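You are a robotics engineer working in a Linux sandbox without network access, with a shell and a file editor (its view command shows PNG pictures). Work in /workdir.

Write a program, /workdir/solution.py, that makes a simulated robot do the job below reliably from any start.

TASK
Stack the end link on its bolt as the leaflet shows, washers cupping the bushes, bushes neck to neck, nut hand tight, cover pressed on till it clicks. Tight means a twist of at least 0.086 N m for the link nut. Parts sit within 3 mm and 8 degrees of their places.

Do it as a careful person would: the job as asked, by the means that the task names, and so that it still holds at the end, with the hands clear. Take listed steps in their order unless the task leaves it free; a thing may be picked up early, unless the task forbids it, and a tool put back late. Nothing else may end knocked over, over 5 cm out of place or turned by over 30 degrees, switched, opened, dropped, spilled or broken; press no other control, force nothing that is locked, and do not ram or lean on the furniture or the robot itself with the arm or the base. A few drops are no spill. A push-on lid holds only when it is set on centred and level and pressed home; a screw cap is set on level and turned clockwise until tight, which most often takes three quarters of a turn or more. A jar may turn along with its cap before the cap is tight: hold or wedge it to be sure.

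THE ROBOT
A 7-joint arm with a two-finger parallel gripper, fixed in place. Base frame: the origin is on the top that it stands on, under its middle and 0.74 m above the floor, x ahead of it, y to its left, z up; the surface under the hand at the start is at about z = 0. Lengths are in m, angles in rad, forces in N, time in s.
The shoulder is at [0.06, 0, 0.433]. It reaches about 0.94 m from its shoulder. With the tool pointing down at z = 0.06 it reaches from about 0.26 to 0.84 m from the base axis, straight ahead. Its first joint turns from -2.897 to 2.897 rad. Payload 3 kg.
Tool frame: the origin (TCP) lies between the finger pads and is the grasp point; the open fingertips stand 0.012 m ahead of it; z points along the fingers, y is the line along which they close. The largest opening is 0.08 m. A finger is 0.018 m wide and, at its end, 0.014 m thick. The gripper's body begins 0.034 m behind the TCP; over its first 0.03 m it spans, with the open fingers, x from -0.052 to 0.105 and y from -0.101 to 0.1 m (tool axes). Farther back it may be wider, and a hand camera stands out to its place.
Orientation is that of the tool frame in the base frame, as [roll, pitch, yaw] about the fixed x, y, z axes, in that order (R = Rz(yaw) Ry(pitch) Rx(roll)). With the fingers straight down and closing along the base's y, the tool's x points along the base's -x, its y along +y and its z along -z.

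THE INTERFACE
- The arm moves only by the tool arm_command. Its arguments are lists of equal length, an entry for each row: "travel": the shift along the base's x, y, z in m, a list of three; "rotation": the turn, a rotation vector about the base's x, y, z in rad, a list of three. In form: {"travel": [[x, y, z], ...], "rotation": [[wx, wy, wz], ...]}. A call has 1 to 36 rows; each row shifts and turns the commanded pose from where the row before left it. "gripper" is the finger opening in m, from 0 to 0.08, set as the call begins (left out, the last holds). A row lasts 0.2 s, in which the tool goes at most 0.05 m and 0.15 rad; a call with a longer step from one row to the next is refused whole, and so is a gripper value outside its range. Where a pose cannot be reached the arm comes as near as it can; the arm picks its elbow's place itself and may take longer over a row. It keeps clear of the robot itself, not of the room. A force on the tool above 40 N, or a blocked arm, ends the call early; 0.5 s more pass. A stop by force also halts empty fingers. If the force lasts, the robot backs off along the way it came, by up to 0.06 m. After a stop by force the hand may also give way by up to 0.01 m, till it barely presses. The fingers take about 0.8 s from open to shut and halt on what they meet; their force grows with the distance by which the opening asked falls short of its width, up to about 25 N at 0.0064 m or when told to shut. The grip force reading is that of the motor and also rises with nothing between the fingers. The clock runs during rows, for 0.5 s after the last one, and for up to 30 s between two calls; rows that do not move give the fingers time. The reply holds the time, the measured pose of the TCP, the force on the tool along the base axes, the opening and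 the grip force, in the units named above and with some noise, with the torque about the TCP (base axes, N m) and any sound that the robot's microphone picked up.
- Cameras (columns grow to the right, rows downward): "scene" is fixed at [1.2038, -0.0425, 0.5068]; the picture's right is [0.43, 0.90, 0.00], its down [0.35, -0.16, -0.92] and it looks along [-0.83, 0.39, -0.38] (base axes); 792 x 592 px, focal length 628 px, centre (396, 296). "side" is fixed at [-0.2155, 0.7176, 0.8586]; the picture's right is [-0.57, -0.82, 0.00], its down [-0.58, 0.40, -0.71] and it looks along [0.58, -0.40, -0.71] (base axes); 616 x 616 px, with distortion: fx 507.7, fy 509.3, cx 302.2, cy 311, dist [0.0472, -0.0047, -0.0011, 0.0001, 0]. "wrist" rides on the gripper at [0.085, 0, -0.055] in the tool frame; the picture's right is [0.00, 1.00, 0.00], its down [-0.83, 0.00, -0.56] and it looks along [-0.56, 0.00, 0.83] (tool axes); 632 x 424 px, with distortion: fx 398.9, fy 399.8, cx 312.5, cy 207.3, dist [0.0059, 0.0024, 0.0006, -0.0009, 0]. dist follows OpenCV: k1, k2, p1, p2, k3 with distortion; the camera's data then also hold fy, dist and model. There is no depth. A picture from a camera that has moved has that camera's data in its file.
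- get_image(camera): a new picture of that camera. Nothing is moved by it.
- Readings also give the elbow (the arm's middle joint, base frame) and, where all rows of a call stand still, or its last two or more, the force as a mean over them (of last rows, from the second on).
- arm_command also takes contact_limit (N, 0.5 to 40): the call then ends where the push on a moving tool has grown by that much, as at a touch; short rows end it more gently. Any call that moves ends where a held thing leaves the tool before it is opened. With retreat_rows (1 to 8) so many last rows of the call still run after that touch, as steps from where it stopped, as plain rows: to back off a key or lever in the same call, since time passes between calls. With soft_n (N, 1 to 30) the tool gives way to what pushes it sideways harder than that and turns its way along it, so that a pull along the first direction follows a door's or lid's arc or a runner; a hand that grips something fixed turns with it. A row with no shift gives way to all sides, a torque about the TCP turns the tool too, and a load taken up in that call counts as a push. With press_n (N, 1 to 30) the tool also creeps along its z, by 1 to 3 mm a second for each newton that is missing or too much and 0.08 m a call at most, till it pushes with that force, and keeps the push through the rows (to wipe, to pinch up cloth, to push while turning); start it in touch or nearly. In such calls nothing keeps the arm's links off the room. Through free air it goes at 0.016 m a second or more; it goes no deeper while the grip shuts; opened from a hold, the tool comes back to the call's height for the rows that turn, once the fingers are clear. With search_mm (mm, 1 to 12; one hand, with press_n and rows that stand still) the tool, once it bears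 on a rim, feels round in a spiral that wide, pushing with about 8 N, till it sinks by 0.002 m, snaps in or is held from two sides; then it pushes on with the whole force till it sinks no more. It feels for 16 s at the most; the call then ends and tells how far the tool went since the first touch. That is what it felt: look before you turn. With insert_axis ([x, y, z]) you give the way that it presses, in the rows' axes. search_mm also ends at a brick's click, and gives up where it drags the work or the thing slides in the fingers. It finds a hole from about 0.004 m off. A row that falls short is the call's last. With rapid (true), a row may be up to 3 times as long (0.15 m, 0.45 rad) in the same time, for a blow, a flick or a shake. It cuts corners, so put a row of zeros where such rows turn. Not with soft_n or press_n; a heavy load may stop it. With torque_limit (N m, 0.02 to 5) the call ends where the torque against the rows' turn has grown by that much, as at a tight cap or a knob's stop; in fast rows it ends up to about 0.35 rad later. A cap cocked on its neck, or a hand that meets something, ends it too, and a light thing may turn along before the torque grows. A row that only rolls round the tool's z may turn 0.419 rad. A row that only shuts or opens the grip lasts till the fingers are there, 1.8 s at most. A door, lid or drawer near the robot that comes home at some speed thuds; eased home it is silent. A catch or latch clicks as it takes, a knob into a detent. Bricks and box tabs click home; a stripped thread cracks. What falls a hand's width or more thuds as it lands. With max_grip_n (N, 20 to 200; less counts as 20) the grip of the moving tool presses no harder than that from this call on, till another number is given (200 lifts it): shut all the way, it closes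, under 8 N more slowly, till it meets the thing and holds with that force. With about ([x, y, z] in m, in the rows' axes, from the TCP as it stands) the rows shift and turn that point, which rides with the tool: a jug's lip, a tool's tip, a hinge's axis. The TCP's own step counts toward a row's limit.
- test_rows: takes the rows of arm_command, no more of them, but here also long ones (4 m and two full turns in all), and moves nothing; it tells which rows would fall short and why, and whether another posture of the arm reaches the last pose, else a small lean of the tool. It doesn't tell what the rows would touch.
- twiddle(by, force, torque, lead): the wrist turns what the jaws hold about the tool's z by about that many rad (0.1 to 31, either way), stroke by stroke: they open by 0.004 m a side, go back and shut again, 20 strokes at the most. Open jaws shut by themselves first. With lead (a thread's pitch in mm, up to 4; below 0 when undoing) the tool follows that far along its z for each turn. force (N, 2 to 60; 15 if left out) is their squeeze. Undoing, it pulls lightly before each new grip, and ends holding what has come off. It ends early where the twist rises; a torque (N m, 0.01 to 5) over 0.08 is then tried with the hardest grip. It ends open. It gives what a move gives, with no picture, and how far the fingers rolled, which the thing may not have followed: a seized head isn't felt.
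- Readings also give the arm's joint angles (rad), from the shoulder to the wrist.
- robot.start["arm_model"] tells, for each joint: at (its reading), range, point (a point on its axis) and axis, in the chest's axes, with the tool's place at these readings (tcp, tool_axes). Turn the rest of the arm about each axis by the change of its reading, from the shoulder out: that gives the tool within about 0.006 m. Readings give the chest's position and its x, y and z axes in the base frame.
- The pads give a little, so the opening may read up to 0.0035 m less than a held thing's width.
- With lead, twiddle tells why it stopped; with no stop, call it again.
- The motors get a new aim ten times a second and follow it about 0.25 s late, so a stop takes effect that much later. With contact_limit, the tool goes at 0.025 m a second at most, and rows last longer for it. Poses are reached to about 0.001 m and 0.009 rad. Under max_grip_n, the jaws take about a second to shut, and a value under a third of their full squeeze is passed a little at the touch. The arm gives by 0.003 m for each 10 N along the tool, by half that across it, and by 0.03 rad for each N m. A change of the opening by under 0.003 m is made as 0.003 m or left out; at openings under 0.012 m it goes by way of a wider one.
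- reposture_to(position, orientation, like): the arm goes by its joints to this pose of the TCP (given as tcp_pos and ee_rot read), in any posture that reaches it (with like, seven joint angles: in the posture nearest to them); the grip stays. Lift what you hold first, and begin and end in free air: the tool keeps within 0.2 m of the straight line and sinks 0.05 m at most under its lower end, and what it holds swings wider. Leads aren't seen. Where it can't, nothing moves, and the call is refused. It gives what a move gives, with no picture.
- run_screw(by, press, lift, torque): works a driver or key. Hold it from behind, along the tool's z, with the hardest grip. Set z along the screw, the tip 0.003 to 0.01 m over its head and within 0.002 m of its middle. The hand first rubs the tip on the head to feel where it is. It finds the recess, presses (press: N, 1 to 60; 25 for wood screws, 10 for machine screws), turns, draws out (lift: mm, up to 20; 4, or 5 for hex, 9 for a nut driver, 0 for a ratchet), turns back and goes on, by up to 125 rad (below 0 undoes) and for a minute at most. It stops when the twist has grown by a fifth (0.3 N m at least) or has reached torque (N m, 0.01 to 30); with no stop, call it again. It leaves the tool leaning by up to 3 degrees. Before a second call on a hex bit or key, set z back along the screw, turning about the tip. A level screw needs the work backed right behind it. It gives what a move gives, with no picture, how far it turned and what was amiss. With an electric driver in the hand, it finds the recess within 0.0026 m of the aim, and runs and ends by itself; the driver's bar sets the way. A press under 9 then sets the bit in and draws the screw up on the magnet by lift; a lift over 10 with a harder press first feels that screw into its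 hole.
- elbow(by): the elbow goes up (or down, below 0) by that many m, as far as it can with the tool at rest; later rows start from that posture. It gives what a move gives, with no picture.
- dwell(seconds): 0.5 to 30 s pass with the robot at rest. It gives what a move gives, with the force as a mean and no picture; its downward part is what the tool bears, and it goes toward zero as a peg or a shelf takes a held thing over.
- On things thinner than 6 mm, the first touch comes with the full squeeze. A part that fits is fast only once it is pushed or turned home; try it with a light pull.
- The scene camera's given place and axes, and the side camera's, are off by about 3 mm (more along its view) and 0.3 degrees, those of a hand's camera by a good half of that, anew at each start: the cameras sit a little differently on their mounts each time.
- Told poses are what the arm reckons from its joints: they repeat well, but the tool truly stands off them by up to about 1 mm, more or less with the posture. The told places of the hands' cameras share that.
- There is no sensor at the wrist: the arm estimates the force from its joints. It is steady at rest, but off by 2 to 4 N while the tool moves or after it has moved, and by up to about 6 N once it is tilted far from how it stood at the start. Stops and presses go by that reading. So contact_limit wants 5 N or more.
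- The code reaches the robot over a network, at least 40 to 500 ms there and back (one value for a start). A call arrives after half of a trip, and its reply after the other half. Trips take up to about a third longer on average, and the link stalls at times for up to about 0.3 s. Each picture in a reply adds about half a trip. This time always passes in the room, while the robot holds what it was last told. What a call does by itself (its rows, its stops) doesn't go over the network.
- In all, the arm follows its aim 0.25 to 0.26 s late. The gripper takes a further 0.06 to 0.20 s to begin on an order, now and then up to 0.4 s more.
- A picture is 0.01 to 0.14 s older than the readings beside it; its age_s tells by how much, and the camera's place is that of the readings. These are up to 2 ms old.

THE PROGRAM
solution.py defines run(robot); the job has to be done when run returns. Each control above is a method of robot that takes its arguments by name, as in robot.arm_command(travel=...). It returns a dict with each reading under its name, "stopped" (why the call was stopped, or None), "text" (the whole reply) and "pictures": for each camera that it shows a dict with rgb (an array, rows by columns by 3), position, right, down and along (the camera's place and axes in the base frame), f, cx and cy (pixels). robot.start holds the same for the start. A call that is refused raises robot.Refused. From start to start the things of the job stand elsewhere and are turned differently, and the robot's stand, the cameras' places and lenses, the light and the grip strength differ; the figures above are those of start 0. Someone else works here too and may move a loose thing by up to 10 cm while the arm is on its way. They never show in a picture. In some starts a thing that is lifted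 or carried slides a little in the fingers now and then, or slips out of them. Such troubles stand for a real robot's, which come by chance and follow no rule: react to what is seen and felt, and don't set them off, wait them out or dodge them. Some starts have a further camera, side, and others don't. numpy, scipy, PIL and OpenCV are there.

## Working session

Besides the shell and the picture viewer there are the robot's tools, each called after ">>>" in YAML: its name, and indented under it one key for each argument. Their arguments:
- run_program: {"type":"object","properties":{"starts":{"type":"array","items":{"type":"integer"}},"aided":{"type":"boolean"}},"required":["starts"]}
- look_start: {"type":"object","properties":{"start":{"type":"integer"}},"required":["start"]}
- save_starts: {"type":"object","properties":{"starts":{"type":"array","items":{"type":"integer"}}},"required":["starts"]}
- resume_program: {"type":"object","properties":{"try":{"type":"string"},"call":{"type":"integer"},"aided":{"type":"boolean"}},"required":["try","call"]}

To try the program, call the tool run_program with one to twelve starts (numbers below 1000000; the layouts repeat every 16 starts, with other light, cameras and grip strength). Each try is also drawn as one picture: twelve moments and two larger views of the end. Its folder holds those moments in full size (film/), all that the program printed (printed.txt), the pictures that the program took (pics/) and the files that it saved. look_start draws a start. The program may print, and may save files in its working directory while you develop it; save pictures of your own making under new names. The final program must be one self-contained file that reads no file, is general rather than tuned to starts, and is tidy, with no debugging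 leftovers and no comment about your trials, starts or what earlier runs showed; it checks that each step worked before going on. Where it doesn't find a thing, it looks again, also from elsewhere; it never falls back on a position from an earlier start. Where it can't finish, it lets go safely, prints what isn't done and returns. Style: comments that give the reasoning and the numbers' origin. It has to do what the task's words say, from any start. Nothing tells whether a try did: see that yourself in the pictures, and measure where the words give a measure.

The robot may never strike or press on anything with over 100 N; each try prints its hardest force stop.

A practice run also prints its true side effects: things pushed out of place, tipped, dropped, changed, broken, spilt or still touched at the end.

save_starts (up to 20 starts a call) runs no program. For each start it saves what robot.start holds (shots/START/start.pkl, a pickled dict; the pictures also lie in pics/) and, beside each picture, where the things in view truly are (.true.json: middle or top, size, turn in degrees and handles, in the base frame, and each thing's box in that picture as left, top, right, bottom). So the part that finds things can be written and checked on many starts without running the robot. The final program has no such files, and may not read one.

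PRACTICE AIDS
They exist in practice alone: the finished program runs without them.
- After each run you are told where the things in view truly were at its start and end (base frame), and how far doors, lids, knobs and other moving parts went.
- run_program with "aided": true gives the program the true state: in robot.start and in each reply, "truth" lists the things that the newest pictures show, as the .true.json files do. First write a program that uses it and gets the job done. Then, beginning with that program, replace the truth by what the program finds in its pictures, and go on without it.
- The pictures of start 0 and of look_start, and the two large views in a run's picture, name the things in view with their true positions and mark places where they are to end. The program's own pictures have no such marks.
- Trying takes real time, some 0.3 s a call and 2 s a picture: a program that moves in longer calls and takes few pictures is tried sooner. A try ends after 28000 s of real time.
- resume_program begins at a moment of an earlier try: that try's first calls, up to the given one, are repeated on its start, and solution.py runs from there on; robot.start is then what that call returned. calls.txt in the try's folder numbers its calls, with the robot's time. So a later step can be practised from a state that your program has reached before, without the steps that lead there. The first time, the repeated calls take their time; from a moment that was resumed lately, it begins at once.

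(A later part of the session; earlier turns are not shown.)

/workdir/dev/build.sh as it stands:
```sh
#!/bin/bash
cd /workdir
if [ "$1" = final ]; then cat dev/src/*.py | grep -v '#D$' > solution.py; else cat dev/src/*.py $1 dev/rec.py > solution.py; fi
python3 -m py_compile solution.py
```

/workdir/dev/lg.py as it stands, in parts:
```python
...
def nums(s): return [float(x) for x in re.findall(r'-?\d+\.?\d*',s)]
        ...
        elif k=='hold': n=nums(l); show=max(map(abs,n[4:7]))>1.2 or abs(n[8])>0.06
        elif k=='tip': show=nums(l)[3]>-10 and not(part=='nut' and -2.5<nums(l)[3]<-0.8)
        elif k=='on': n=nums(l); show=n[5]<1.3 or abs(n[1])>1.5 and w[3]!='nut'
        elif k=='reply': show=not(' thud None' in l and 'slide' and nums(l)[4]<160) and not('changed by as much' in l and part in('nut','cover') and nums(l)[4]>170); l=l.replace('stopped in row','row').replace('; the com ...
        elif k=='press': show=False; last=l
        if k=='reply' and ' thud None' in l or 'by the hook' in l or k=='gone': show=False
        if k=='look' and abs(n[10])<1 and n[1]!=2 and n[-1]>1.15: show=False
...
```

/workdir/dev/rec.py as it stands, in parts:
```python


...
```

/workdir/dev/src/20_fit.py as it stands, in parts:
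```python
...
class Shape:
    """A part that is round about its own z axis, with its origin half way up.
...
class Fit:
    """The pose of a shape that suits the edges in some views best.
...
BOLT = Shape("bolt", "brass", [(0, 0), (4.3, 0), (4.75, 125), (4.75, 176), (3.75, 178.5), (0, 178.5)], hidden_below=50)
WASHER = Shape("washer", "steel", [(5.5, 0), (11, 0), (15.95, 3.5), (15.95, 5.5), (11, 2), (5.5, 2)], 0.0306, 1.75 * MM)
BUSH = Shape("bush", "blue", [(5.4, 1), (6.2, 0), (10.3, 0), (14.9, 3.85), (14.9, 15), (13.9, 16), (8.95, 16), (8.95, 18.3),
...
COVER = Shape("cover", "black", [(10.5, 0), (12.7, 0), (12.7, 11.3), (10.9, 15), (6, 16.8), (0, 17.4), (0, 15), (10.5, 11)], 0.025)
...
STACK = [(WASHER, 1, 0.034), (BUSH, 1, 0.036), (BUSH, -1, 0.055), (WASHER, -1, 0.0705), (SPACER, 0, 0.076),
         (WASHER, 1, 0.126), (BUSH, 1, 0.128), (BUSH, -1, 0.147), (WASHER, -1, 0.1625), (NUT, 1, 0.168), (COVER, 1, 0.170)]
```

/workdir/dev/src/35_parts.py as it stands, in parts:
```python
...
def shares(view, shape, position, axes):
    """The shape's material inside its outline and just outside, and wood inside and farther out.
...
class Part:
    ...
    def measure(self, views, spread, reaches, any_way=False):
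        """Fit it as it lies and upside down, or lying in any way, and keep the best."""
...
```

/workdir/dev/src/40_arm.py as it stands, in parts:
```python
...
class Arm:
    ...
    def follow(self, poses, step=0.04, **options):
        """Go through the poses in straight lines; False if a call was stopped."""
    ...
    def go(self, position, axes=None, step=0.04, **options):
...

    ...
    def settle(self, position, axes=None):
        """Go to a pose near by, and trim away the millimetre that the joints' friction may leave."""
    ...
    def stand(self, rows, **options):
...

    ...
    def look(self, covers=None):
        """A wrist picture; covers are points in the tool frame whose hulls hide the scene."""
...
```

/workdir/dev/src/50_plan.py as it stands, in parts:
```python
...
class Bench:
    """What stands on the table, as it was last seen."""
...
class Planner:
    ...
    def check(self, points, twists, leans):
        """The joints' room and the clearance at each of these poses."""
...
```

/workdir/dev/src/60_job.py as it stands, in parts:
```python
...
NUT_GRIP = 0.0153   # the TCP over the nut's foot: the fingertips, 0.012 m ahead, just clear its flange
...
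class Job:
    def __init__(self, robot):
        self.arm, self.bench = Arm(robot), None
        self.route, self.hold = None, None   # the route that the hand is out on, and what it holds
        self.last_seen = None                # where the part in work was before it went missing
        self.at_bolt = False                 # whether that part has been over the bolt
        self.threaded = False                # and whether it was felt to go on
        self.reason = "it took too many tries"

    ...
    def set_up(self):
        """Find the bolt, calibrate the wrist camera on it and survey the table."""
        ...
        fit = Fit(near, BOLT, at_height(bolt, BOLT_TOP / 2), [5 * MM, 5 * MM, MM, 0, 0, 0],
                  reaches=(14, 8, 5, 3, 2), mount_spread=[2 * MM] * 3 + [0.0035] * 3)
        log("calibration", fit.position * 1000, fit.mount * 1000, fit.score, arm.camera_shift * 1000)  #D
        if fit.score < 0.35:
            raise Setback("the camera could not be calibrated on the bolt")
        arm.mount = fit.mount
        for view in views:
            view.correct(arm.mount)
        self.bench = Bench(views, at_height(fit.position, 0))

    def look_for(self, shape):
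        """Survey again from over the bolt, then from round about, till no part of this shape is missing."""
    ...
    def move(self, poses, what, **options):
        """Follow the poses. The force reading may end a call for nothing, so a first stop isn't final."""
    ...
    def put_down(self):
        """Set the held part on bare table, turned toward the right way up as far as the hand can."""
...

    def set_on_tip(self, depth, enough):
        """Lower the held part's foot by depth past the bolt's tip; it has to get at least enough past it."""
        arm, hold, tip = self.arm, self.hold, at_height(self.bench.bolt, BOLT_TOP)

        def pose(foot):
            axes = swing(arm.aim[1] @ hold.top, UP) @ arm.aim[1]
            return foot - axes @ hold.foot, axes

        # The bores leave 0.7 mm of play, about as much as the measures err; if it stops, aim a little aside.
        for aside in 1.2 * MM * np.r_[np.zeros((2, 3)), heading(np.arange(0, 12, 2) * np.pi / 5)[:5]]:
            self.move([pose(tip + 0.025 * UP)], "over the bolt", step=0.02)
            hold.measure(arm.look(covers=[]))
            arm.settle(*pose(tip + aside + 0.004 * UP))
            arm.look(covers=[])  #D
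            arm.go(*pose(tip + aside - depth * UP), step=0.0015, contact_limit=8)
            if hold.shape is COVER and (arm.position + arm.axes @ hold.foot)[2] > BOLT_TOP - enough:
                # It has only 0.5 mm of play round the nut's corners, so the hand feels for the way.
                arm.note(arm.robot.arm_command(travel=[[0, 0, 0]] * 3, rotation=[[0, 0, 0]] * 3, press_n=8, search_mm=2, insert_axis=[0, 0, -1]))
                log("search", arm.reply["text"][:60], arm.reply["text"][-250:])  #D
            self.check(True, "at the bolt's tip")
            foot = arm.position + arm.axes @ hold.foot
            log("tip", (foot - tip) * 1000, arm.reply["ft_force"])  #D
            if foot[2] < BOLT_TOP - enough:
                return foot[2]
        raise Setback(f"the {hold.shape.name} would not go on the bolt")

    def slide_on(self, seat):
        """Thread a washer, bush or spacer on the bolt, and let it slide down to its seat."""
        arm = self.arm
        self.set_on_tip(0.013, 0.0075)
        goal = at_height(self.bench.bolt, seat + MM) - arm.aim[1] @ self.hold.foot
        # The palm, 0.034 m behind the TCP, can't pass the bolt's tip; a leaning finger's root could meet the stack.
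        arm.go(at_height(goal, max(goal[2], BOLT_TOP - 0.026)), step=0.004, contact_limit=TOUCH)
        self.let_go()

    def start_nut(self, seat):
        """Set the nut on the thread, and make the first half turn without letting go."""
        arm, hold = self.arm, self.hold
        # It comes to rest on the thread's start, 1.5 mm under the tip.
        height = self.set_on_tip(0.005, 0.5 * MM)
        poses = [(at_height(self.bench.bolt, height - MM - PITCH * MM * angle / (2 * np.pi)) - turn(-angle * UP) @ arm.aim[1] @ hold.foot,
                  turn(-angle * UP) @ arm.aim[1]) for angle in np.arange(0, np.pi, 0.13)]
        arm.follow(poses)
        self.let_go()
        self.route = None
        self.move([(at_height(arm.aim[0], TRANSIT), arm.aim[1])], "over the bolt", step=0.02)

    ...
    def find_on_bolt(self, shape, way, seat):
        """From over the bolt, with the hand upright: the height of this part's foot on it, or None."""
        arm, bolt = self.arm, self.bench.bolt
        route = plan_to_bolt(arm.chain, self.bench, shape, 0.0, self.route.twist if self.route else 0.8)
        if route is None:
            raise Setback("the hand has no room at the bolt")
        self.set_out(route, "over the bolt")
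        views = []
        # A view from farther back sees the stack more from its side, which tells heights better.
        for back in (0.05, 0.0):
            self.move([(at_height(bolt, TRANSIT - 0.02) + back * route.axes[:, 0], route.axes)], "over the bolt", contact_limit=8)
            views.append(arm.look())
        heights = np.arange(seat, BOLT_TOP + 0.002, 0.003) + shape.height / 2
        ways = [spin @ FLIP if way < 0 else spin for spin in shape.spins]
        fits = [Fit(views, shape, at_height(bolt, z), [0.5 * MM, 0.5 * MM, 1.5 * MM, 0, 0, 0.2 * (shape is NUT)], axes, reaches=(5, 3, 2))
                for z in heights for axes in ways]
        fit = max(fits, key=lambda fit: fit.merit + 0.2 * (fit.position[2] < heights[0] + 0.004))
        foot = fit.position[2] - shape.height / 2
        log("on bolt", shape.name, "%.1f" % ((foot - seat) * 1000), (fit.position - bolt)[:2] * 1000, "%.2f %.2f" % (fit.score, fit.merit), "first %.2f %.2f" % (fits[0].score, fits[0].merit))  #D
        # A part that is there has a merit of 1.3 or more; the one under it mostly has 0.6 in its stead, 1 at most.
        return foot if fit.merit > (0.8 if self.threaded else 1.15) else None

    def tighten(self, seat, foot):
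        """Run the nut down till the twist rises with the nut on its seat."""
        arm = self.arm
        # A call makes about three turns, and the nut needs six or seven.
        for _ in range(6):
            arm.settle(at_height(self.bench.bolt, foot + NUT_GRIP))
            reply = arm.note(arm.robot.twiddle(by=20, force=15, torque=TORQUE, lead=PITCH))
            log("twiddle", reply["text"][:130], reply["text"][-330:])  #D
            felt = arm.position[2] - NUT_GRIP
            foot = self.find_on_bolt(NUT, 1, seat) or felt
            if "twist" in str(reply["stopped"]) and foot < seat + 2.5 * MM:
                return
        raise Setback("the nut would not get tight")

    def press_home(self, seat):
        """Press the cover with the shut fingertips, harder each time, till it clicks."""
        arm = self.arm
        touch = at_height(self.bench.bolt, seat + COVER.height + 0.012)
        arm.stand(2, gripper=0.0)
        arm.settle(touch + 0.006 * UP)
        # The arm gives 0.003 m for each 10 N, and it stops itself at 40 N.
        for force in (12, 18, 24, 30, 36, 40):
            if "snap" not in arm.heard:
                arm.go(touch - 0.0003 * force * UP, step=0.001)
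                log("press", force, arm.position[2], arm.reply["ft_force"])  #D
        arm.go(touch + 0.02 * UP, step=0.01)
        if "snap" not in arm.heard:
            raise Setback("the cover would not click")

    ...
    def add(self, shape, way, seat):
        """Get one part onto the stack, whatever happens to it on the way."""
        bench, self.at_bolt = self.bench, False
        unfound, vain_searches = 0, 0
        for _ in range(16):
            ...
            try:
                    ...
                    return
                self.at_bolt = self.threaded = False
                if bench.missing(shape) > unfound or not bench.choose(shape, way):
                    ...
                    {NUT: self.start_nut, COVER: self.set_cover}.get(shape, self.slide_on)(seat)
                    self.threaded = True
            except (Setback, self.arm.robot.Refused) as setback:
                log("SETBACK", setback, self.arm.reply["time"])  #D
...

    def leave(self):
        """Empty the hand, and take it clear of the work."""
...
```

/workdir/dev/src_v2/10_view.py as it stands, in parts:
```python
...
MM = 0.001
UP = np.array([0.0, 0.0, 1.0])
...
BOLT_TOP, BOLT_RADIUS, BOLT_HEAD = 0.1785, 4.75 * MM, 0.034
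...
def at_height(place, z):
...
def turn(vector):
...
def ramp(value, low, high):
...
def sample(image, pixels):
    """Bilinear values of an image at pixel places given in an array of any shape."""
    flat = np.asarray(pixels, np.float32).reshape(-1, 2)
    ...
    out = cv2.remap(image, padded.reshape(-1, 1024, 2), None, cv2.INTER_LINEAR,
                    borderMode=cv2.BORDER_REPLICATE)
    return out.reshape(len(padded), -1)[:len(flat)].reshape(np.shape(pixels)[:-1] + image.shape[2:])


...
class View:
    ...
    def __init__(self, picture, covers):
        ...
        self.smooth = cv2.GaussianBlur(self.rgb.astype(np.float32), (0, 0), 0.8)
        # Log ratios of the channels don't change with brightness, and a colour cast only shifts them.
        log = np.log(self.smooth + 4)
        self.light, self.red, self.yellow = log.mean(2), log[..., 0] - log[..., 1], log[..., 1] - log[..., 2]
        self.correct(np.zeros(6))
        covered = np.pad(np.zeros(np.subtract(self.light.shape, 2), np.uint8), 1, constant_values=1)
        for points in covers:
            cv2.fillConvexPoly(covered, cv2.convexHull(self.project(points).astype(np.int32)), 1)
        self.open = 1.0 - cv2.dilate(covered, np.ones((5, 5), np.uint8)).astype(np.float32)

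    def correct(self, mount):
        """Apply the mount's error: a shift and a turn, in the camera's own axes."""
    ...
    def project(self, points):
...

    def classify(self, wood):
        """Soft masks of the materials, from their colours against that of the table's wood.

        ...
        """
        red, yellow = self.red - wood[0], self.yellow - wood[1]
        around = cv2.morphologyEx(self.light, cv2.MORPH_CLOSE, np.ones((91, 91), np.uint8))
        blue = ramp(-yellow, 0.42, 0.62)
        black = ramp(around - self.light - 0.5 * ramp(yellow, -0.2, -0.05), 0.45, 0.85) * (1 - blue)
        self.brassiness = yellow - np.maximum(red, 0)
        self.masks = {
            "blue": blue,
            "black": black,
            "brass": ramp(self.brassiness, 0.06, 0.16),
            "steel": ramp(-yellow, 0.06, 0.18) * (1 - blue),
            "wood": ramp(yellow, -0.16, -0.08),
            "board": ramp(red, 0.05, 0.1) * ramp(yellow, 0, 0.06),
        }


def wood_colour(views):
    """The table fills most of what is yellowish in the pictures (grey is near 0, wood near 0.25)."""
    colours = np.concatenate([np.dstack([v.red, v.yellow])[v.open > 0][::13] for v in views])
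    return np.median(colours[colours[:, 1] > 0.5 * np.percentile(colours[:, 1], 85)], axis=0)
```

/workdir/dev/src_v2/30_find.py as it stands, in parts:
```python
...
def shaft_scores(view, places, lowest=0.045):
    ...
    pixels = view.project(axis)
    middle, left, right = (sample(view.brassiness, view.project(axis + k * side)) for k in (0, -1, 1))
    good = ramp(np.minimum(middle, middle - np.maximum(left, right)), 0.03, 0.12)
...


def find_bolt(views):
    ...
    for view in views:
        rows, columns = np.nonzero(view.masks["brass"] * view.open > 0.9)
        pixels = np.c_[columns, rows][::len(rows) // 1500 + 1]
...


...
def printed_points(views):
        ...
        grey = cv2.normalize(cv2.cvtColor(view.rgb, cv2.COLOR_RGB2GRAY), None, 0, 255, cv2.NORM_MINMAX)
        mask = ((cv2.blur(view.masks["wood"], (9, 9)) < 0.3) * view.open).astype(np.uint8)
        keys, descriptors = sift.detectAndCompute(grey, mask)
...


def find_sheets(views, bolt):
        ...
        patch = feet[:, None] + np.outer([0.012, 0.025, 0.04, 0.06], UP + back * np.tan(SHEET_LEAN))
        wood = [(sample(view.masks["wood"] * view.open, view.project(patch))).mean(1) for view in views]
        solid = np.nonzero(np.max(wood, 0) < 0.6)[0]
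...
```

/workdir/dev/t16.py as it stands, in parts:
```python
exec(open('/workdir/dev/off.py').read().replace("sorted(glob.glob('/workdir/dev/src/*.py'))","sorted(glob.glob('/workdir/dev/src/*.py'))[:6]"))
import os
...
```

```bash
cd /workdir
cat > dev/sub.py <<'E'
def sub(f,a,b,n=1):
    s=open(f).read(); assert s.count(a)>=1,(f,a); assert n!=1 or s.count(a)==1,(f,a,s.count(a)); open(f,'w').write(s.replace(a,b))
V,F,N,Q,A,P,J=['/workdir/dev/src/'+n+'.py' for n in '10_view 20_fit 30_find 35_parts 40_arm 50_plan 60_job'.split()]
E
python3 - <<'E'
exec(open('dev/sub.py').read())
sub(V,'''    """Bilinear values of an image at pixel places given in an array of any shape."""''','''    """Bilinear values of an image at pixel places given in an array of any shape; bytes count as 0 to 1."""''')
sub(V,'''                    borderMode=cv2.BORDER_REPLICATE)
''','''                    borderMode=cv2.BORDER_REPLICATE) / (255 if image.dtype == np.uint8 else 1)
''')
sub(V,'''        # Log ratios of the channels don't change with brightness, and a colour cast only shifts them.
        log = np.log(self.smooth + 4)
        self.light, self.red, self.yellow = log.mean(2), log[..., 0] - log[..., 1], log[..., 1] - log[..., 2]
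        self.correct(np.zeros(6))
        covered = np.pad(np.zeros(np.subtract(self.light.shape, 2), np.uint8), 1, constant_values=1)
        for points in covers:
            cv2.fillConvexPoly(covered, cv2.convexHull(self.project(points).astype(np.int32)), 1)
        self.open = 1.0 - cv2.dilate(covered, np.ones((5, 5), np.uint8)).astype(np.float32)
''','''        self.correct(np.zeros(6))
        covered = np.pad(np.zeros(np.subtract(self.rgb.shape[:2], 2), np.uint8), 1, constant_values=255)
        for points in covers:
            cv2.fillConvexPoly(covered, cv2.convexHull(self.project(points).astype(np.int32)), 255)
        self.open = ~cv2.dilate(covered, np.ones((5, 5), np.uint8))
''')
sub(V,'''    def classify(self, wood):''','''    def colours(self):
        """Light, red and yellow. Log ratios don't change with brightness, and a colour cast only shifts them."""
        red, green, blue = cv2.split(np.log(self.smooth + 4))
        return (red + green + blue) / 3, red - green, green - blue

    def classify(self, wood):''')
sub(V,'''        red, yellow = self.red - wood[0], self.yellow - wood[1]
        around = cv2.morphologyEx(self.light, cv2.MORPH_CLOSE, np.ones((91, 91), np.uint8))
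        blue = ramp(-yellow, 0.42, 0.62)
        black = ramp(around - self.light - 0.5 * ramp(yellow, -0.2, -0.05), 0.45, 0.85) * (1 - blue)
        self.brassiness = yellow - np.maximum(red, 0)
        self.masks = {
            "blue": blue,
            "black": black,
            "brass": ramp(self.brassiness, 0.06, 0.16),
            "steel": ramp(-yellow, 0.06, 0.18) * (1 - blue),
            "wood": ramp(yellow, -0.16, -0.08),
            "board": ramp(red, 0.05, 0.1) * ramp(yellow, 0, 0.06),
        }
''','''        light, red, yellow = self.colours()
        red, yellow = red - wood[0], yellow - wood[1]
        around = cv2.morphologyEx(light, cv2.MORPH_CLOSE, np.ones((91, 91), np.uint8))
        blue, brassiness = ramp(-yellow, 0.42, 0.62), yellow - np.maximum(red, 0)
        masks = {
            "blue": blue,
            "black": ramp(around - light - 0.5 * ramp(yellow, -0.2, -0.05), 0.45, 0.85) * (1 - blue),
            "brass": ramp(brassiness, 0.06, 0.16),
            "brassiness": ramp(brassiness, -0.5, 0.5),
            "steel": ramp(-yellow, 0.06, 0.18) * (1 - blue),
            "wood": ramp(yellow, -0.16, -0.08),
            "board": ramp(red, 0.05, 0.1) * ramp(yellow, 0, 0.06),
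        }
        self.masks = {name: np.uint8(255 * mask + 0.5) for name, mask in masks.items()}   # bytes spare memory
''')
sub(V,'np.dstack([v.red, v.yellow])[v.open > 0][::13] for v in views','np.dstack(view.colours()[1:])[view.open > 0][::13].copy() for view in views')
sub(N,'(sample(view.brassiness, view.project(axis + k * side)) for k in (0, -1, 1))','(sample(view.masks["brassiness"], view.project(axis + k * side)) - 0.5 for k in (0, -1, 1))')
sub(N,'view.masks["brass"] * view.open > 0.9','view.masks["brass"] & view.open > 230')
sub(N,'mask = ((cv2.blur(view.masks["wood"], (9, 9)) < 0.3) * view.open).astype(np.uint8)','mask = view.open * (cv2.blur(view.masks["wood"], (9, 9)) < 75)')
sub(N,'(sample(view.masks["wood"] * view.open, view.project(patch))).mean(1)','sample(view.masks["wood"] & view.open, view.project(patch)).mean(1)')
sub(F,'''WASHER = Shape(''','''TIP = Shape("tip", "brass", [(0, 0), (4.75, 0), (4.75, 7.5), (3.75, 10), (0, 10)], hidden_below=0.5)
WASHER = Shape(''')
sub(J,'''        self.threaded = False                # and whether it was felt to go on
''','''        self.tip = None                      # the bolt's tip, as it was last seen beside a held part
''')
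sub(J,'''        self.bench = Bench(views, at_height(fit.position, 0))
''','''        self.bench, self.tip = Bench(views, at_height(fit.position, 0)), at_height(fit.position, BOLT_TOP)
''')
sub(J,'''    def set_on_tip(self, depth, enough):
        """Lower the held part's foot by depth past the bolt's tip; it has to get at least enough past it."""
        arm, hold, tip = self.arm, self.hold, at_height(self.bench.bolt, BOLT_TOP)
''','''    def line_up(self):
        """Measure the held part and the bolt's tip in one picture, so that the camera's errors cancel."""
        view = self.arm.look(covers=[])
        self.hold.measure(view)
        fit = Fit([view], TIP, at_height(self.bench.bolt, BOLT_TOP - TIP.height / 2), [MM, MM, 0, 0, 0, 0], reaches=(6, 3, 2, 2))
        if fit.score > 0.6 and self.hold.shape is not COVER:   # the nut hides the tip by then
            self.tip = at_height(fit.position, BOLT_TOP)
        log("line", (fit.position - self.bench.bolt)[:2] * 1000, "%.2f" % fit.score)  #D

    def set_on_tip(self, depth, enough):
        """Lower the held part's foot by depth past the bolt's tip; it has to get at least enough past it."""
        arm, hold = self.arm, self.hold
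''')
sub(J,'''            self.move([pose(tip + 0.025 * UP)], "over the bolt", step=0.02)
            hold.measure(arm.look(covers=[]))
            arm.settle(*pose(tip + aside + 0.004 * UP))
            arm.look(covers=[])  #D
            arm.go(*pose(tip + aside - depth * UP), step=0.0015, contact_limit=8)
''','''            self.move([pose(self.tip + 0.025 * UP)], "over the bolt", step=0.02)
            self.line_up()
            arm.settle(*pose(self.tip + aside + 0.004 * UP))
            arm.go(*pose(self.tip + aside - depth * UP), step=0.0015, contact_limit=8)
''')
sub(J,'(foot - tip) * 1000','(foot - self.tip) * 1000')
sub(J,'goal = at_height(self.bench.bolt, seat + MM)','goal = at_height(self.tip, seat + MM)')
sub(J,'poses = [(at_height(self.bench.bolt, height - MM','poses = [(at_height(self.tip, height - MM')
sub(J,'arm.settle(at_height(self.bench.bolt, foot + NUT_GRIP))','arm.settle(at_height(self.tip, foot + NUT_GRIP))')
sub(J,'touch = at_height(self.bench.bolt, seat + COVER','touch = at_height(self.tip, seat + COVER')
sub(J,'''        # A part that is there has a merit of 1.3 or more; the one under it mostly has 0.6 in its stead, 1 at most.
        return foot if fit.merit > (0.8 if self.threaded else 1.15) else None
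''','''        # Its merit and the share of its material come to 1.9 or more if it is there, and to 1 at most if it isn't.
        filled = min((shares(view, shape, fit.position, fit.axes) or [0])[0] for view in views)
        return foot if fit.merit + filled > 1.45 else None
''')
sub(J,'self.at_bolt = self.threaded = False','self.at_bolt = False')
sub(J,'''                    self.threaded = True
''','')
sub('dev/lg.py',"        elif k=='press'","        elif k=='line': show=max(map(abs,nums(l)[1:3]))>1 and nums(l)[3]>0.6\n        elif k=='press'")
sub('dev/lg.py',"show=n[5]<1.3 or abs(n[1])>1.5 and w[3]!='nut'","show=n[5]<0.9 or abs(n[1])>2.5 and w[3]!='nut'")
sub('dev/lg.py',"show=nums(l)[3]>-10 and not(part=='nut' and -2.5<nums(l)[3]<-0.8)","show=nums(l)[3]>-10 and not(part=='nut' and -2.5<nums(l)[3]<-0.8) and not(part=='cover' and nums(l)[3]<-5)")
sub('dev/lg.py',"        if k=='reply' and ' thud None' in l","        if k=='search' or k=='reply' and ('twist at the wrist rose' in l or 'snap None' in l or 'it sank and' in l or 'TOUCH' in l and 175<nums(l)[4]<200) or k=='reply' and ' thud None' in l")
E
grep -n "\.light\|\.red\b\|\.yellow\|brassiness\|\.open" dev/src/*.py | cut -c1-170; python3 dev/t22.py
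```

```text
dev/src/10_view.py:71:        self.open = ~cv2.dilate(covered, np.ones((5, 5), np.uint8))
dev/src/10_view.py:99:        return sample(self.open, pixels) > 0.5
dev/src/10_view.py:117:        blue, brassiness = ramp(-yellow, 0.42, 0.62), yellow - np.maximum(red, 0)
dev/src/10_view.py:121:            "brass": ramp(brassiness, 0.06, 0.16),
dev/src/10_view.py:122:            "brassiness": ramp(brassiness, -0.5, 0.5),
dev/src/10_view.py:132:    colours = np.concatenate([np.dstack(view.colours()[1:])[view.open > 0][::13].copy() for view in views])
dev/src/30_find.py:11:    middle, left, right = (sample(view.masks["brassiness"], view.project(axis + k * side)) - 0.5 for k in (0, -1, 1))
dev/src/30_find.py:20:        rows, columns = np.nonzero(view.masks["brass"] & view.open > 230)
dev/src/30_find.py:57:        mask = view.open * (cv2.blur(view.masks["wood"], (9, 9)) < 75)
dev/src/30_find.py:103:        wood = [sample(view.masks["wood"] & view.open, view.project(patch)).mean(1) for view in views]
dev/src/40_arm.py:70:        self.reply, self.opening = reply, reply["opening"]
dev/src/40_arm.py:75:        if reply.get("heard") or reply.get("stopped"): log("reply", reply["time"], self.position * 1000, reply.get("heard"), str(reply.get("stopped")
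dev/src/40_arm.py:139:        covers = finger_corners(self.opening) if covers is None else covers
dev/src/50_plan.py:146:        self.goal, self.twist, self.gaps, self.opening = goal, twist, gaps, opening
dev/src/50_plan.py:156:        self.chain, self.bolt, self.balls, self.opening = chain, bolt, balls, width + PLAY
dev/src/50_plan.py:169:        for origin, frame, low, high in hand_boxes(self.opening):
dev/src/50_plan.py:213:                    route = Route(goals[k], twists[k], path_leans[:-2], path[:-2], path_gap[:-2], self.opening)
dev/src/60_job.py:146:        if hold and not hold.fills(arm.opening):
dev/src/60_job.py:206:        self.arm.stand(2, gripper=self.arm.opening + PLAY)
dev/src/60_job.py:238:        self.set_out(route, f"on the way to the {name}", gripper=route.opening)
dev/src/60_job.py:255:                  step=0.005, contact_limit=TOUCH, gripper=route.opening)
dev/src/60_job.py:263:        log("gripped", arm.opening, arm.reply["grip_force"], self.hold.offset * 1000, "level %.2f" % self.hold.level, arm.reply["ft_force"])  #D
dev/src/60_job.py:274:            route = plan_put_down(arm.chain, self.bench, arm.opening, lean, under)
import 99 MB peak 99 now 0.6s
load 135 MB peak 108 now 0.6s
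views 252 MB peak 252 now 0.9s
{'rgb': (dtype('uint8'), 803), 'smooth': (dtype('float32'), 3215), 'open': (dtype('uint8'), 267), 'blue': (dtype('uint8'), 267), 'black': (dtype('uint8'), 267), 'brass': (dtype('uint8'), 267), 'brassiness': (dtype('uint8'), 267), 'steel': (dtype('uint8'), 267), 'wood': (dtype('uint8'), 267), 'board': (dtype('uint8'), 267)}
bolt 252 MB peak 253 now 1.0s
board 275 MB peak 274 now 1.2s
[(array([0.552, 0.443, 0.   ]), array([0.132, 0.451, 0.   ]), array([0.017, 1.   , 0.   ])), (array([0.796, 0.478, 0.   ]), array([0.627, 0.508, 0.   ]), array([0.174, 0.985, 0.   ]))]
sheets 327 MB peak 287 now 2.7s
bench 330 MB peak 290 now 9.9s
bush [0.688 0.137 0.009] -1.0 0.99 2.16
bush [0.657 0.269 0.01 ] -1.0 1.00 2.04
washer [0.303 0.225 0.029] -1.0 1.00 1.80
bush [0.603 0.425 0.01 ] 1.0 1.00 1.73
spacer [0.672 0.314 0.025] 1.0 0.79 2.11
bush [0.45  0.402 0.01 ] 1.0 1.00 1.60
cover [0.723 0.371 0.008] 1.0 0.95 1.66
washer [0.215 0.248 0.032] 1.0 1.00 1.54
nut [0.528 0.138 0.006] 1.0 1.00 1.55
washer [0.319 0.287 0.033] 1.0 1.00 1.54
washer [0.231 0.31  0.028] -1.0 0.97 1.50
plan 330 MB peak 295 now 10.8s
```

```bash
cd /workdir; sed -i 's/np.nonzero(view.masks\["brass"\] & view.open > 230)/np.nonzero((view.masks["brass"] \& view.open) > 230)/' dev/src/30_find.py
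cat > dev/hook_recover.py <<'E'


# ---- development only: drop parts again and again, and get each back over the bolt
class Back(Exception): pass
DROPS, KNOWN = [0], []
_withdraw, _choose = Job.withdraw, Bench.choose
def _withdraw2(self):
    if self.hold and DROPS[0] and self.route:
        DROPS[0] -= 1
        arm, route = self.arm, self.route
        rng = np.random.default_rng(int(arm.reply['time'] * 10))
        k = int(rng.integers(2, 8))
        arm.go(*route.poses[-1], step=0.005)
        arm.follow(route.poses[:k - 1:-1])
        axes = arm.aim[1]
        arm.go(arm.aim[0], turn(axes[:, 1] * rng.uniform(-0.2, 0.2) + axes[:, 0] * rng.uniform(-0.1, 0.1)) @ axes)
        arm.go(route.poses[k - 1][0], axes, gripper=0.05)
        log("DROP", self.hold.shape.name, arm.position, "%.3f" % np.linalg.norm((arm.position - self.bench.bolt)[:2]), arm.reply['time'])
        KNOWN[:] = self.bench.parts
        arm.stand(4, gripper=0.0)
        self.check(True, "by the hook")
    _withdraw(self)
def _choose2(self, shape, way):
    parts = self.parts
    if not DROPS[0]:
        self.parts = [p for p in parts if p not in KNOWN]
    try: return _choose(self, shape, way)
    finally: self.parts = parts
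def _back(self, seat):
    log("RECOVERED", self.hold.shape.name, "level %.2f" % self.hold.level, self.arm.reply['time'])
    raise Back()
Job.withdraw, Bench.choose = _withdraw2, _choose2
Job.slide_on = Job.start_nut = Job.set_cover = _back
def run(robot):
    job = Job(robot); job.set_up()
    rng = np.random.default_rng(int(job.arm.reply['time'] * 100))
    order = [STACK[k] for k in np.r_[rng.permutation([1, 2, 3, 4, 5, 9, 10]), rng.permutation([1, 2, 3, 4, 5, 9, 10])]]
    for shape, way, seat in order:
        if job.arm.reply['time'] > 1900: break
        if shape not in job.bench.wanted: continue
        DROPS[0] = 1
        try:
            job.add(shape, way, seat)
            log("ONBOLT", shape.name)
        except Back:
            try:
                job.put_down(); job.look_for(shape)
            except (Setback, robot.Refused) as e: log("SETBACK after", e)
        except Setback as e:
            log("FAILED", shape.name, e, job.arm.reply['time']); job.bench.wanted.remove(shape)
    job.leave()
E
dev/build.sh dev/hook_recover.py
```

```text
(no output)
```

>>> run_program:
  starts: [96,98,99,100,101,103,104,107,109]
  aided: false

```text
start 96: the program ran to its end; ended at 2321 s after 992 calls; force stops 0; side effects: none; picture: runs/015_start96/film.png
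truly, at the start (base frame, m): cup washer middle [0.214, 0.247, 0.033], turned -14.0 degrees; link bush middle [0.602, 0.425, 0.01], turned -1.0 degrees; link bush middle [0.686, 0.137, 0.01], turned -20.0 degrees; cup washer middle [0.23, 0.309, 0.029], turned -14.0 degrees; link spacer middle [0.67, 0.314, 0.025], turned -134.0 degrees; cup washer middle [0.317, 0.287, 0.033], turned -14.0 degrees; link bush middle [0.449, 0.402, 0.01], turned 142.0 degrees; link bush middle [0.656, 0.269, 0.01], turned 4.0 degrees; cup washer middle [0.301, 0.225, 0.029], turned -14.0 degrees; link nut middle [0.527, 0.138, 0.006], turned -154.0 degrees; nut cover middle [0.721, 0.371, 0.009], turned -50.0 degrees
truly, at the end (base frame, m): cup washer middle [0.214, 0.247, 0.033], turned -14.0 degrees; link bush middle [0.602, 0.425, 0.01], turned -1.0 degrees; link bush middle [0.686, 0.137, 0.01], turned -20.0 degrees; cup washer middle [0.23, 0.309, 0.029], turned -14.0 degrees; link spacer middle [0.391, 0.164, 0.01], turned 43.0 degrees; cup washer middle [0.317, 0.287, 0.033], turned -14.0 degrees; link bush middle [0.449, 0.402, 0.01], turned 142.0 degrees; link bush middle [0.587, 0.334, 0.01], turned -178.0 degrees; cup washer middle [0.301, 0.225, 0.029], turned -14.0 degrees; link nut middle [0.527, 0.138, 0.006], turned -154.0 degrees; nut cover middle [0.603, 0.191, 0.009], turned 27.0 degrees; leaflet middle [0.343, 0.54, 0.133], turned -1.0 degrees; washer board middle [0.266, 0.267, 0.018], turned -14.0 degrees

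start 98: the program ran to its end; ended at 2341 s after 1052 calls; force stops 0; side effects: el bush4 on the floor; picture: runs/015_start98/film.png
truly, at the start (base frame, m): cup washer middle [0.522, 0.387, 0.033], turned -132.0 degrees; link bush middle [0.515, 0.183, 0.01], turned 74.0 degrees; link bush middle [0.336, -0.155, 0.01], turned -114.0 degrees; cup washer middle [0.569, 0.345, 0.029], turned -132.0 degrees; link spacer middle [0.452, -0.073, 0.025], turned 40.0 degrees; cup washer middle [0.51, 0.278, 0.033], turned -132.0 degrees; link bush middle [0.468, -0.135, 0.01], turned -179.0 degrees; link bush middle [0.362, -0.06, 0.01], turned -156.0 degrees; cup washer middle [0.462, 0.32, 0.029], turned -132.0 degrees; link nut middle [0.407, 0.157, 0.006], turned 47.0 degrees; nut cover middle [0.254, -0.158, 0.009], turned 160.0 degrees; washer board middle [0.516, 0.333, 0.018], turned -132.0 degrees
truly, at the end (base frame, m): cup washer middle [0.522, 0.387, 0.033], turned -132.0 degrees; link bush middle [0.61, 0.206, 0.01], turned -61.0 degrees; link bush middle [0.336, -0.155, 0.01], turned -114.0 degrees; cup washer middle [0.569, 0.345, 0.029], turned -132.0 degrees; link spacer middle [0.452, -0.073, 0.025], turned 40.0 degrees; cup washer middle [0.51, 0.278, 0.033], turned -132.0 degrees; link bush middle [0.468, -0.135, 0.01], turned -179.0 degrees; link bush middle [0.294, 1.586, -0.725], turned -132.0 degrees; cup washer middle [0.64, 0.047, 0.003], turned -13.0 degrees; link nut middle [0.396, 0.179, 0.006], turned -162.0 degrees; nut cover middle [0.581, 0.114, 0.009], turned 55.0 degrees

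start 99: the program ran to its end; ended at 2040 s after 878 calls; force stops 0; side effects: none; picture: runs/015_start99/film.png
truly, at the start (base frame, m): cup washer middle [0.168, -0.39, 0.033], turned -19.0 degrees; link bush middle [0.361, -0.415, 0.01], turned 10.0 degrees; link bush middle [0.782, -0.36, 0.01], turned -13.0 degrees; cup washer middle [0.189, -0.329, 0.029], turned -19.0 degrees; link spacer middle [0.665, -0.206, 0.025], turned -94.0 degrees; cup washer middle [0.274, -0.359, 0.033], turned -19.0 degrees; link bush middle [0.604, -0.179, 0.01], turned 62.0 degrees; link bush middle [0.625, -0.28, 0.01], turned 3.0 degrees; cup washer middle [0.253, -0.419, 0.029], turned -19.0 degrees; link nut middle [0.716, -0.151, 0.006], turned -25.0 degrees; nut cover middle [0.541, -0.312, 0.009], turned -63.0 degrees; washer board middle [0.221, -0.374, 0.018], turned -19.0 degrees
truly, at the end (base frame, m): cup washer middle [0.168, -0.39, 0.033], turned -19.0 degrees; link bush middle [0.361, -0.415, 0.01], turned 10.0 degrees; link bush middle [0.782, -0.36, 0.01], turned -13.0 degrees; cup washer middle [0.189, -0.329, 0.029], turned -19.0 degrees; link spacer middle [0.665, -0.206, 0.025], turned -94.0 degrees; cup washer middle [0.344, -0.256, 0.003], turned -121.0 degrees; link bush middle [0.604, -0.179, 0.01], turned 62.0 degrees; link bush middle [1.091, -0.576, 0.01], turned 17.0 degrees; cup washer middle [0.489, -0.341, 0.003], turned 124.0 degrees; link nut middle [0.716, -0.151, 0.006], turned -25.0 degrees; nut cover middle [0.588, -0.348, 0.013], turned 18.0 degrees; leaflet middle [0.387, 0.029, 0.133], turned 0.0 degrees

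start 100: the program ran to its end; ended at 2133 s after 1020 calls; force stops 0; side effects: none; picture: runs/015_start100/film.png
truly, at the start (base frame, m): cup washer middle [0.816, 0.328, 0.033], turned -160.0 degrees; link bush middle [0.631, 0.111, 0.01], turned 78.0 degrees; link bush middle [0.39, -0.026, 0.01], turned -152.0 degrees; cup washer middle [0.838, 0.267, 0.029], turned -160.0 degrees; link spacer middle [0.392, 0.047, 0.025], turned -140.0 degrees; cup washer middle [0.754, 0.237, 0.033], turned -160.0 degrees; link bush middle [0.597, 0.261, 0.01], turned 21.0 degrees; link bush middle [0.469, 0.048, 0.01], turned -165.0 degrees; cup washer middle [0.732, 0.297, 0.029], turned -160.0 degrees; link nut middle [0.525, -0.101, 0.006], turned 37.0 degrees; nut cover middle [0.449, 0.199, 0.009], turned -178.0 degrees
truly, at the end (base frame, m): cup washer middle [0.816, 0.328, 0.033], turned -160.0 degrees; link bush middle [0.524, 0.349, 0.01], turned 145.0 degrees; link bush middle [0.39, -0.026, 0.01], turned -152.0 degrees; cup washer middle [0.838, 0.267, 0.029], turned -160.0 degrees; link spacer middle [0.536, 0.128, 0.057], turned -134.0 degrees; cup washer middle [0.482, 0.253, 0.003], turned -76.0 degrees; link bush middle [0.597, 0.261, 0.01], turned 21.0 degrees; link bush middle [0.439, 0.061, 0.01], turned -3.0 degrees; cup washer middle [0.732, 0.297, 0.029], turned -160.0 degrees; link nut middle [0.395, 0.184, 0.006], turned -152.0 degrees; nut cover middle [0.555, -0.024, 0.009], turned -122.0 degrees; leaflet middle [0.847, 0.012, 0.133], turned -131.0 degrees; washer board middle [0.785, 0.282, 0.018], turned -160.0 degrees

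start 101: the program ran to its end; ended at 1963 s after 954 calls; force stops 1, the hardest at 40 N; side effects: none; picture: runs/015_start101/film.png
truly, at the start (base frame, m): cup washer middle [0.22, 0.296, 0.033], turned -27.0 degrees; link bush middle [0.477, 0.133, 0.01], turned 127.0 degrees; link bush middle [0.698, 0.192, 0.01], turned 14.0 degrees; cup washer middle [0.249, 0.352, 0.029], turned -27.0 degrees; link spacer middle [0.593, 0.152, 0.025], turned 84.0 degrees; cup washer middle [0.329, 0.311, 0.033], turned -27.0 degrees; link bush middle [0.508, 0.19, 0.01], turned 72.0 degrees; link bush middle [0.626, 0.338, 0.01], turned -19.0 degrees; cup washer middle [0.299, 0.254, 0.029], turned -27.0 degrees; link nut middle [0.656, 0.467, 0.006], turned -32.0 degrees; nut cover middle [0.807, 0.168, 0.009], turned 116.0 degrees
truly, at the end (base frame, m): cup washer middle [0.22, 0.296, 0.033], turned -27.0 degrees; link bush middle [0.477, 0.133, 0.01], turned 127.0 degrees; link bush middle [0.698, 0.192, 0.01], turned 14.0 degrees; cup washer middle [0.249, 0.352, 0.029], turned -27.0 degrees; link spacer middle [0.602, 0.123, 0.025], turned 142.0 degrees; cup washer middle [0.653, 0.296, 0.003], turned 86.0 degrees; link bush middle [0.44, 0.04, 0.01], turned -57.0 degrees; link bush middle [0.639, 0.622, 0.01], turned 161.0 degrees; cup washer middle [0.556, 0.011, 0.003], turned -167.0 degrees; link nut middle [0.573, 0.351, 0.006], turned 3.0 degrees; nut cover middle [0.807, 0.168, 0.009], turned 116.0 degrees; leaflet middle [0.327, 0.511, 0.133], turned 1.0 degrees; washer board middle [0.274, 0.303, 0.018], turned -27.0 degrees

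start 103: the program ran to its end; ended at 3780 s after 1425 calls; force stops 7, the hardest at 63 N; side effects: el bush4 on the floor; el cover on the floor; picture: runs/015_start103/film.png
truly, at the start (base frame, m): cup washer middle [0.622, 0.28, 0.033], turned -140.0 degrees; link bush middle [0.276, -0.054, 0.01], turned -169.0 degrees; link bush middle [0.273, -0.132, 0.01], turned -135.0 degrees; cup washer middle [0.663, 0.231, 0.029], turned -140.0 degrees; link spacer middle [0.455, -0.076, 0.025], turned -59.0 degrees; cup washer middle [0.594, 0.173, 0.033], turned -140.0 degrees; link bush middle [0.36, 0.128, 0.01], turned 40.0 degrees; link bush middle [0.308, 0.065, 0.01], turned -161.0 degrees; cup washer middle [0.552, 0.223, 0.029], turned -140.0 degrees; link nut middle [0.237, -0.191, 0.006], turned 112.0 degrees; nut cover middle [0.44, 0.094, 0.009], turned -34.0 degrees; side view leaflet middle [0.467, -0.376, 0.133], turned -140.0 degrees
truly, at the end (base frame, m): cup washer middle [0.622, 0.28, 0.033], turned -140.0 degrees; link bush middle [0.276, -0.054, 0.01], turned -169.0 degrees; link bush middle [0.273, -0.132, 0.01], turned -135.0 degrees; cup washer middle [0.663, 0.231, 0.029], turned -140.0 degrees; link spacer middle [0.455, -0.076, 0.025], turned -59.0 degrees; cup washer middle [0.594, 0.173, 0.033], turned -140.0 degrees; link bush middle [0.421, 0.2, 0.01], turned 90.0 degrees; link bush middle [-0.37, 1.622, -0.73], turned 97.0 degrees; cup washer middle [0.538, -0.037, 0.003], turned -100.0 degrees; link nut middle [0.653, 0.07, 0.006], turned 145.0 degrees; nut cover middle [0.473, 1.919, -0.731], turned 9.0 degrees

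start 104: the program ran to its end; ended at 2894 s after 1057 calls; force stops 0; side effects: none; picture: runs/015_start104/film.png
truly, at the start (base frame, m): cup washer middle [0.745, -0.255, 0.033], turned 155.0 degrees; link bush middle [0.338, -0.37, 0.01], turned -113.0 degrees; link bush middle [0.12, -0.189, 0.01], turned 162.0 degrees; cup washer middle [0.718, -0.313, 0.029], turned 155.0 degrees; link spacer middle [0.458, -0.421, 0.025], turned -179.0 degrees; cup washer middle [0.636, -0.275, 0.033], turned 155.0 degrees; link bush middle [0.004, -0.304, 0.01], turned -145.0 degrees; link bush middle [0.311, -0.267, 0.01], turned 170.0 degrees; cup washer middle [0.663, -0.217, 0.029], turned 155.0 degrees; link nut middle [0.278, -0.364, 0.006], turned -60.0 degrees; nut cover middle [0.238, -0.251, 0.009], turned 172.0 degrees
truly, at the end (base frame, m): cup washer middle [0.745, -0.255, 0.033], turned 155.0 degrees; link bush middle [0.338, -0.37, 0.01], turned -113.0 degrees; link bush middle [0.12, -0.189, 0.01], turned 162.0 degrees; cup washer middle [0.718, -0.313, 0.029], turned 155.0 degrees; link spacer middle [0.458, -0.421, 0.025], turned -178.0 degrees; cup washer middle [0.636, -0.275, 0.033], turned 155.0 degrees; link bush middle [0.004, -0.304, 0.01], turned -145.0 degrees; link bush middle [0.309, -0.262, 0.01], turned 175.0 degrees; cup washer middle [0.408, -0.157, 0.003], turned 125.0 degrees; link nut middle [0.278, -0.364, 0.006], turned -60.0 degrees; nut cover middle [0.333, -0.671, 0.016], turned 166.0 degrees

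start 107: the program ran to its end; ended at 2257 s after 1004 calls; force stops 0; side effects: none; picture: runs/015_start107/film.png
truly, at the start (base frame, m): cup washer middle [0.719, 0.369, 0.033], turned -168.0 degrees; link bush middle [0.345, -0.084, 0.01], turned -92.0 degrees; link bush middle [0.257, 0.058, 0.01], turned -162.0 degrees; cup washer middle [0.732, 0.306, 0.029], turned -168.0 degrees; link spacer middle [0.581, 0.194, 0.025], turned -89.0 degrees; cup washer middle [0.644, 0.288, 0.033], turned -168.0 degrees; link bush middle [0.463, 0.19, 0.01], turned -109.0 degrees; link bush middle [0.423, -0.071, 0.01], turned -102.0 degrees; cup washer middle [0.631, 0.351, 0.029], turned -168.0 degrees; link nut middle [0.37, 0.177, 0.006], turned -55.0 degrees; nut cover middle [0.24, -0.144, 0.009], turned 128.0 degrees; side view leaflet middle [0.494, -0.28, 0.133], turned -157.0 degrees
truly, at the end (base frame, m):

start 109: the program ran to its end; ended at 2424 s after 1158 calls; force stops 0; side effects: none; picture: runs/015_start109/film.png
truly, at the start (base frame, m): cup washer middle [0.045, 0.324, 0.033], turned -24.0 degrees; link bush middle [0.475, 0.22, 0.01], turned -32.0 degrees; link bush middle [0.579, 0.207, 0.01], turned 11.0 degrees; cup washer middle [0.071, 0.382, 0.029], turned -24.0 degrees; link spacer middle [0.457, 0.36, 0.025], turned -88.0 degrees; cup washer middle [0.153, 0.345, 0.033], turned -24.0 degrees; link bush middle [0.632, 0.42, 0.01], turned -113.0 degrees; link bush middle [0.429, 0.312, 0.01], turned 2.0 degrees; cup washer middle [0.127, 0.287, 0.029], turned -24.0 degrees; link nut middle [0.589, 0.371, 0.006], turned -87.0 degrees; nut cover middle [0.669, 0.36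, 0.009], turned 114.0 degrees; leaflet middle [0.187, 0.6, 0.133], turned 2.0 degrees; washer board middle [0.099, 0.334, 0.018], turned -24.0 degrees
truly, at the end (base frame, m):
```

```bash
cd /workdir; cat > dev/rs.py <<'E'
import sys,re,glob
for d in sorted(glob.glob('/workdir/runs/'+sys.argv[1])):
    print('==',d.split('/')[-1]); cur=None; ev=[]
    def flush(end):
        global cur,ev
        if cur: 
            out=[]; 
            for e in ev:
                if out and out[-1][0]==e: out[-1][1]+=1
                else: out.append([e,1])
            print(' ',cur,' '.join(e+('*%d'%n if n>1 else '') for e,n in out)[:260],end)
        cur,ev=None,[]
    for l in open(d+'/log.txt'):
        w=l.split(); k=w[1]
        if k=='DROP': flush('?'); cur='%s %s d%s'%(w[0],w[2],w[-2]); t0=float(w[-1])
        elif k in('RECOVERED','FAILED'):
            if not cur: cur='%s %s nodrop'%(w[0],w[2]); t0=float(w[-1])
            flush('=> %s %s %ds'%(k,w[4] if k=='RECOVERED' else w[0],float(w[-1])-t0))
        elif k=='survey': ev.append('S')
        elif k=='put': ev.append('put(%s)'%l.split('level')[1].split()[0])
        elif k=='SETBACK' and 'hook' not in l:
            for key,c in (('another way','way'),('where one','GHOST'),("can't be reached",'UNREACH'),('closing','MISS'),('slipped','SLIP'),('stopped','STOP'),('upside','ud'),('fall short','SHORT'),('no room','NOROOM'),('','OTHER')):
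                if key in l: ev.append(c); break
        elif k=='reply' and '40 N' in l: ev.append('40N')
    flush('')
E
python3 dev/rs.py '015*'
```

```text
== 015_start100
  [25] cover d0.054 S => RECOVERED 0.01 83s
  [48] spacer d0.028 S*6 GHOST S*6 GHOST S*12 UNREACH S*6 => FAILED [260] 964s
  [264] nut d0.075 S way put(-1.30) S => RECOVERED -0.00 187s
  [301] washer d0.184 S => RECOVERED -0.64 92s
  [324] bush d0.057 S => RECOVERED 0.21 71s
  [347] bush d0.020 S put(1.57) S => RECOVERED 0.00 161s
== 015_start101
  [25] bush d0.046 S UNREACH S UNREACH S UNREACH S UNREACH S UNREACH S UNREACH S UNREACH S UNREACH S UNREACH S UNREACH S UNREACH S UNREACH S UNREACH S UNREACH S UNREACH => FAILED [130] 452s
  [134] spacer d0.036 S way => RECOVERED -1.10 92s
  [159] washer d0.110 S => RECOVERED -0.00 89s
  [182] nut d0.079 S => RECOVERED -0.30 72s
  [205] bush d0.043 S way STOP*4 40N put(-1.47) S GHOST S => RECOVERED 0.30 360s
  [259] washer d0.120 S put(-3.14) S way put(-2.64) S => RECOVERED 0.00 311s
== 015_start103
  [25] nut d0.156 S => RECOVERED -0.00 65s
  [48] washer d0.085 S => RECOVERED -0.20 87s
  [71] bush d0.050 S*12 => FAILED [155] 388s
  [168] bush d0.085 S => RECOVERED -0.00 70s
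  [191] cover d0.031 S*6 GHOST S*6 GHOST S*6 40N STOP UNREACH S*6 UNREACH S*6 UNREACH S*12 GHOST S*6 UNREACH S*6 UNREACH S*6 => FAILED [614] 2670s
== 015_start104
  [25] washer d0.151 S way put(-2.64) S => RECOVERED 0.00 209s
  [62] cover d0.070 S*6 GHOST S*6 GHOST S*6 way*2 GHOST S*6 GHOST S*6 GHOST S*6 UNREACH S*6 MISS S*12 => FAILED [453] 2459s
== 015_start107
  [25] bush d0.057 S => RECOVERED -0.00 76s
  [48] nut d0.026 S way put(2.24) S way put(0.92) S GHOST S => RECOVERED -0.01 367s
  [108] washer d0.088 S put(-3.14) S => RECOVERED -0.00 204s
  [143] cover d0.293 S way => RECOVERED 0.76 130s
  [168] washer d0.108 S UNREACH S put(1.00) S => RECOVERED -0.00 252s
  [210] spacer d0.056 S put(-1.24) S way GHOST S way GHOST S way GHOST S way GHOST S way GHOST S way GHOST S way GHOST => FAILED [292] 605s
== 015_start109
  [25] washer d0.098 S => RECOVERED -0.00 91s
  [48] spacer d0.054 S way GHOST S way GHOST S way GHOST S way GHOST S way GHOST S way GHOST S way GHOST S way => FAILED [127] 515s
  [131] washer d0.150 S => RECOVERED -0.01 94s
  [154] bush d0.081 S way put(-2.64) S way put(-2.64) S way put(-2.64) S => RECOVERED 0.00 416s
  [219] nut d0.215 S way put(-2.64) S way put(-2.64) S way put(-2.64) S way put(-2.64) S way put(-2.64) S way put(-2.65) S way put(-2.64) S way => FAILED [326] 851s
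== 015_start96
  [25] spacer d0.156 S way => RECOVERED 0.79 105s
  [50] cover d0.080 S way put(-2.64) S way put(-2.64) S way put(-2.64) S way put(-2.64) S GHOST S => RECOVERED -0.00 678s
  [138] bush d0.086 S way put(-2.64) S way put(-2.64) S way put(-2.64) S way put(-2.64) S way => RECOVERED 0.67 580s
  [320] bush nodrop put(0.67) S UNREACH S UNREACH S UNREACH S UNREACH S UNREACH S UNREACH S UNREACH S UNREACH S UNREACH S UNREACH S UNREACH S UNREACH S UNREACH S UNREACH S UNREACH S UNREACH => FAILED [320] 0s
== 015_start98
  [32] nut d0.054 S => RECOVERED 0.01 81s
  [55] cover d0.264 S put(-3.18) S way put(-2.65) S way put(-2.64) S way put(-2.94) S way put(-2.64) S way put(-2.64) SLIP S => RECOVERED -0.00 811s
  [159] bush d0.131 S way SLIP S STOP put(-2.94) S => RECOVERED -0.00 288s
  [209] washer d0.114 S way put(-2.74) S => RECOVERED -0.00 218s
  [246] bush d0.021 S*12 => FAILED [330] 407s
== 015_start99
  [25] bush d0.073 S*12 => FAILED [109] 382s
  [113] washer d0.038 S way put(-2.64) S => RECOVERED -0.00 206s
  [150] washer d0.254 S way => RECOVERED -0.42 117s
  [167] cover d0.046 S put(-2.94) S way SLIP S way S put(-3.14) S way S way S way S way S way S way S way S way S way S way => FAILED [303] 1044s
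```

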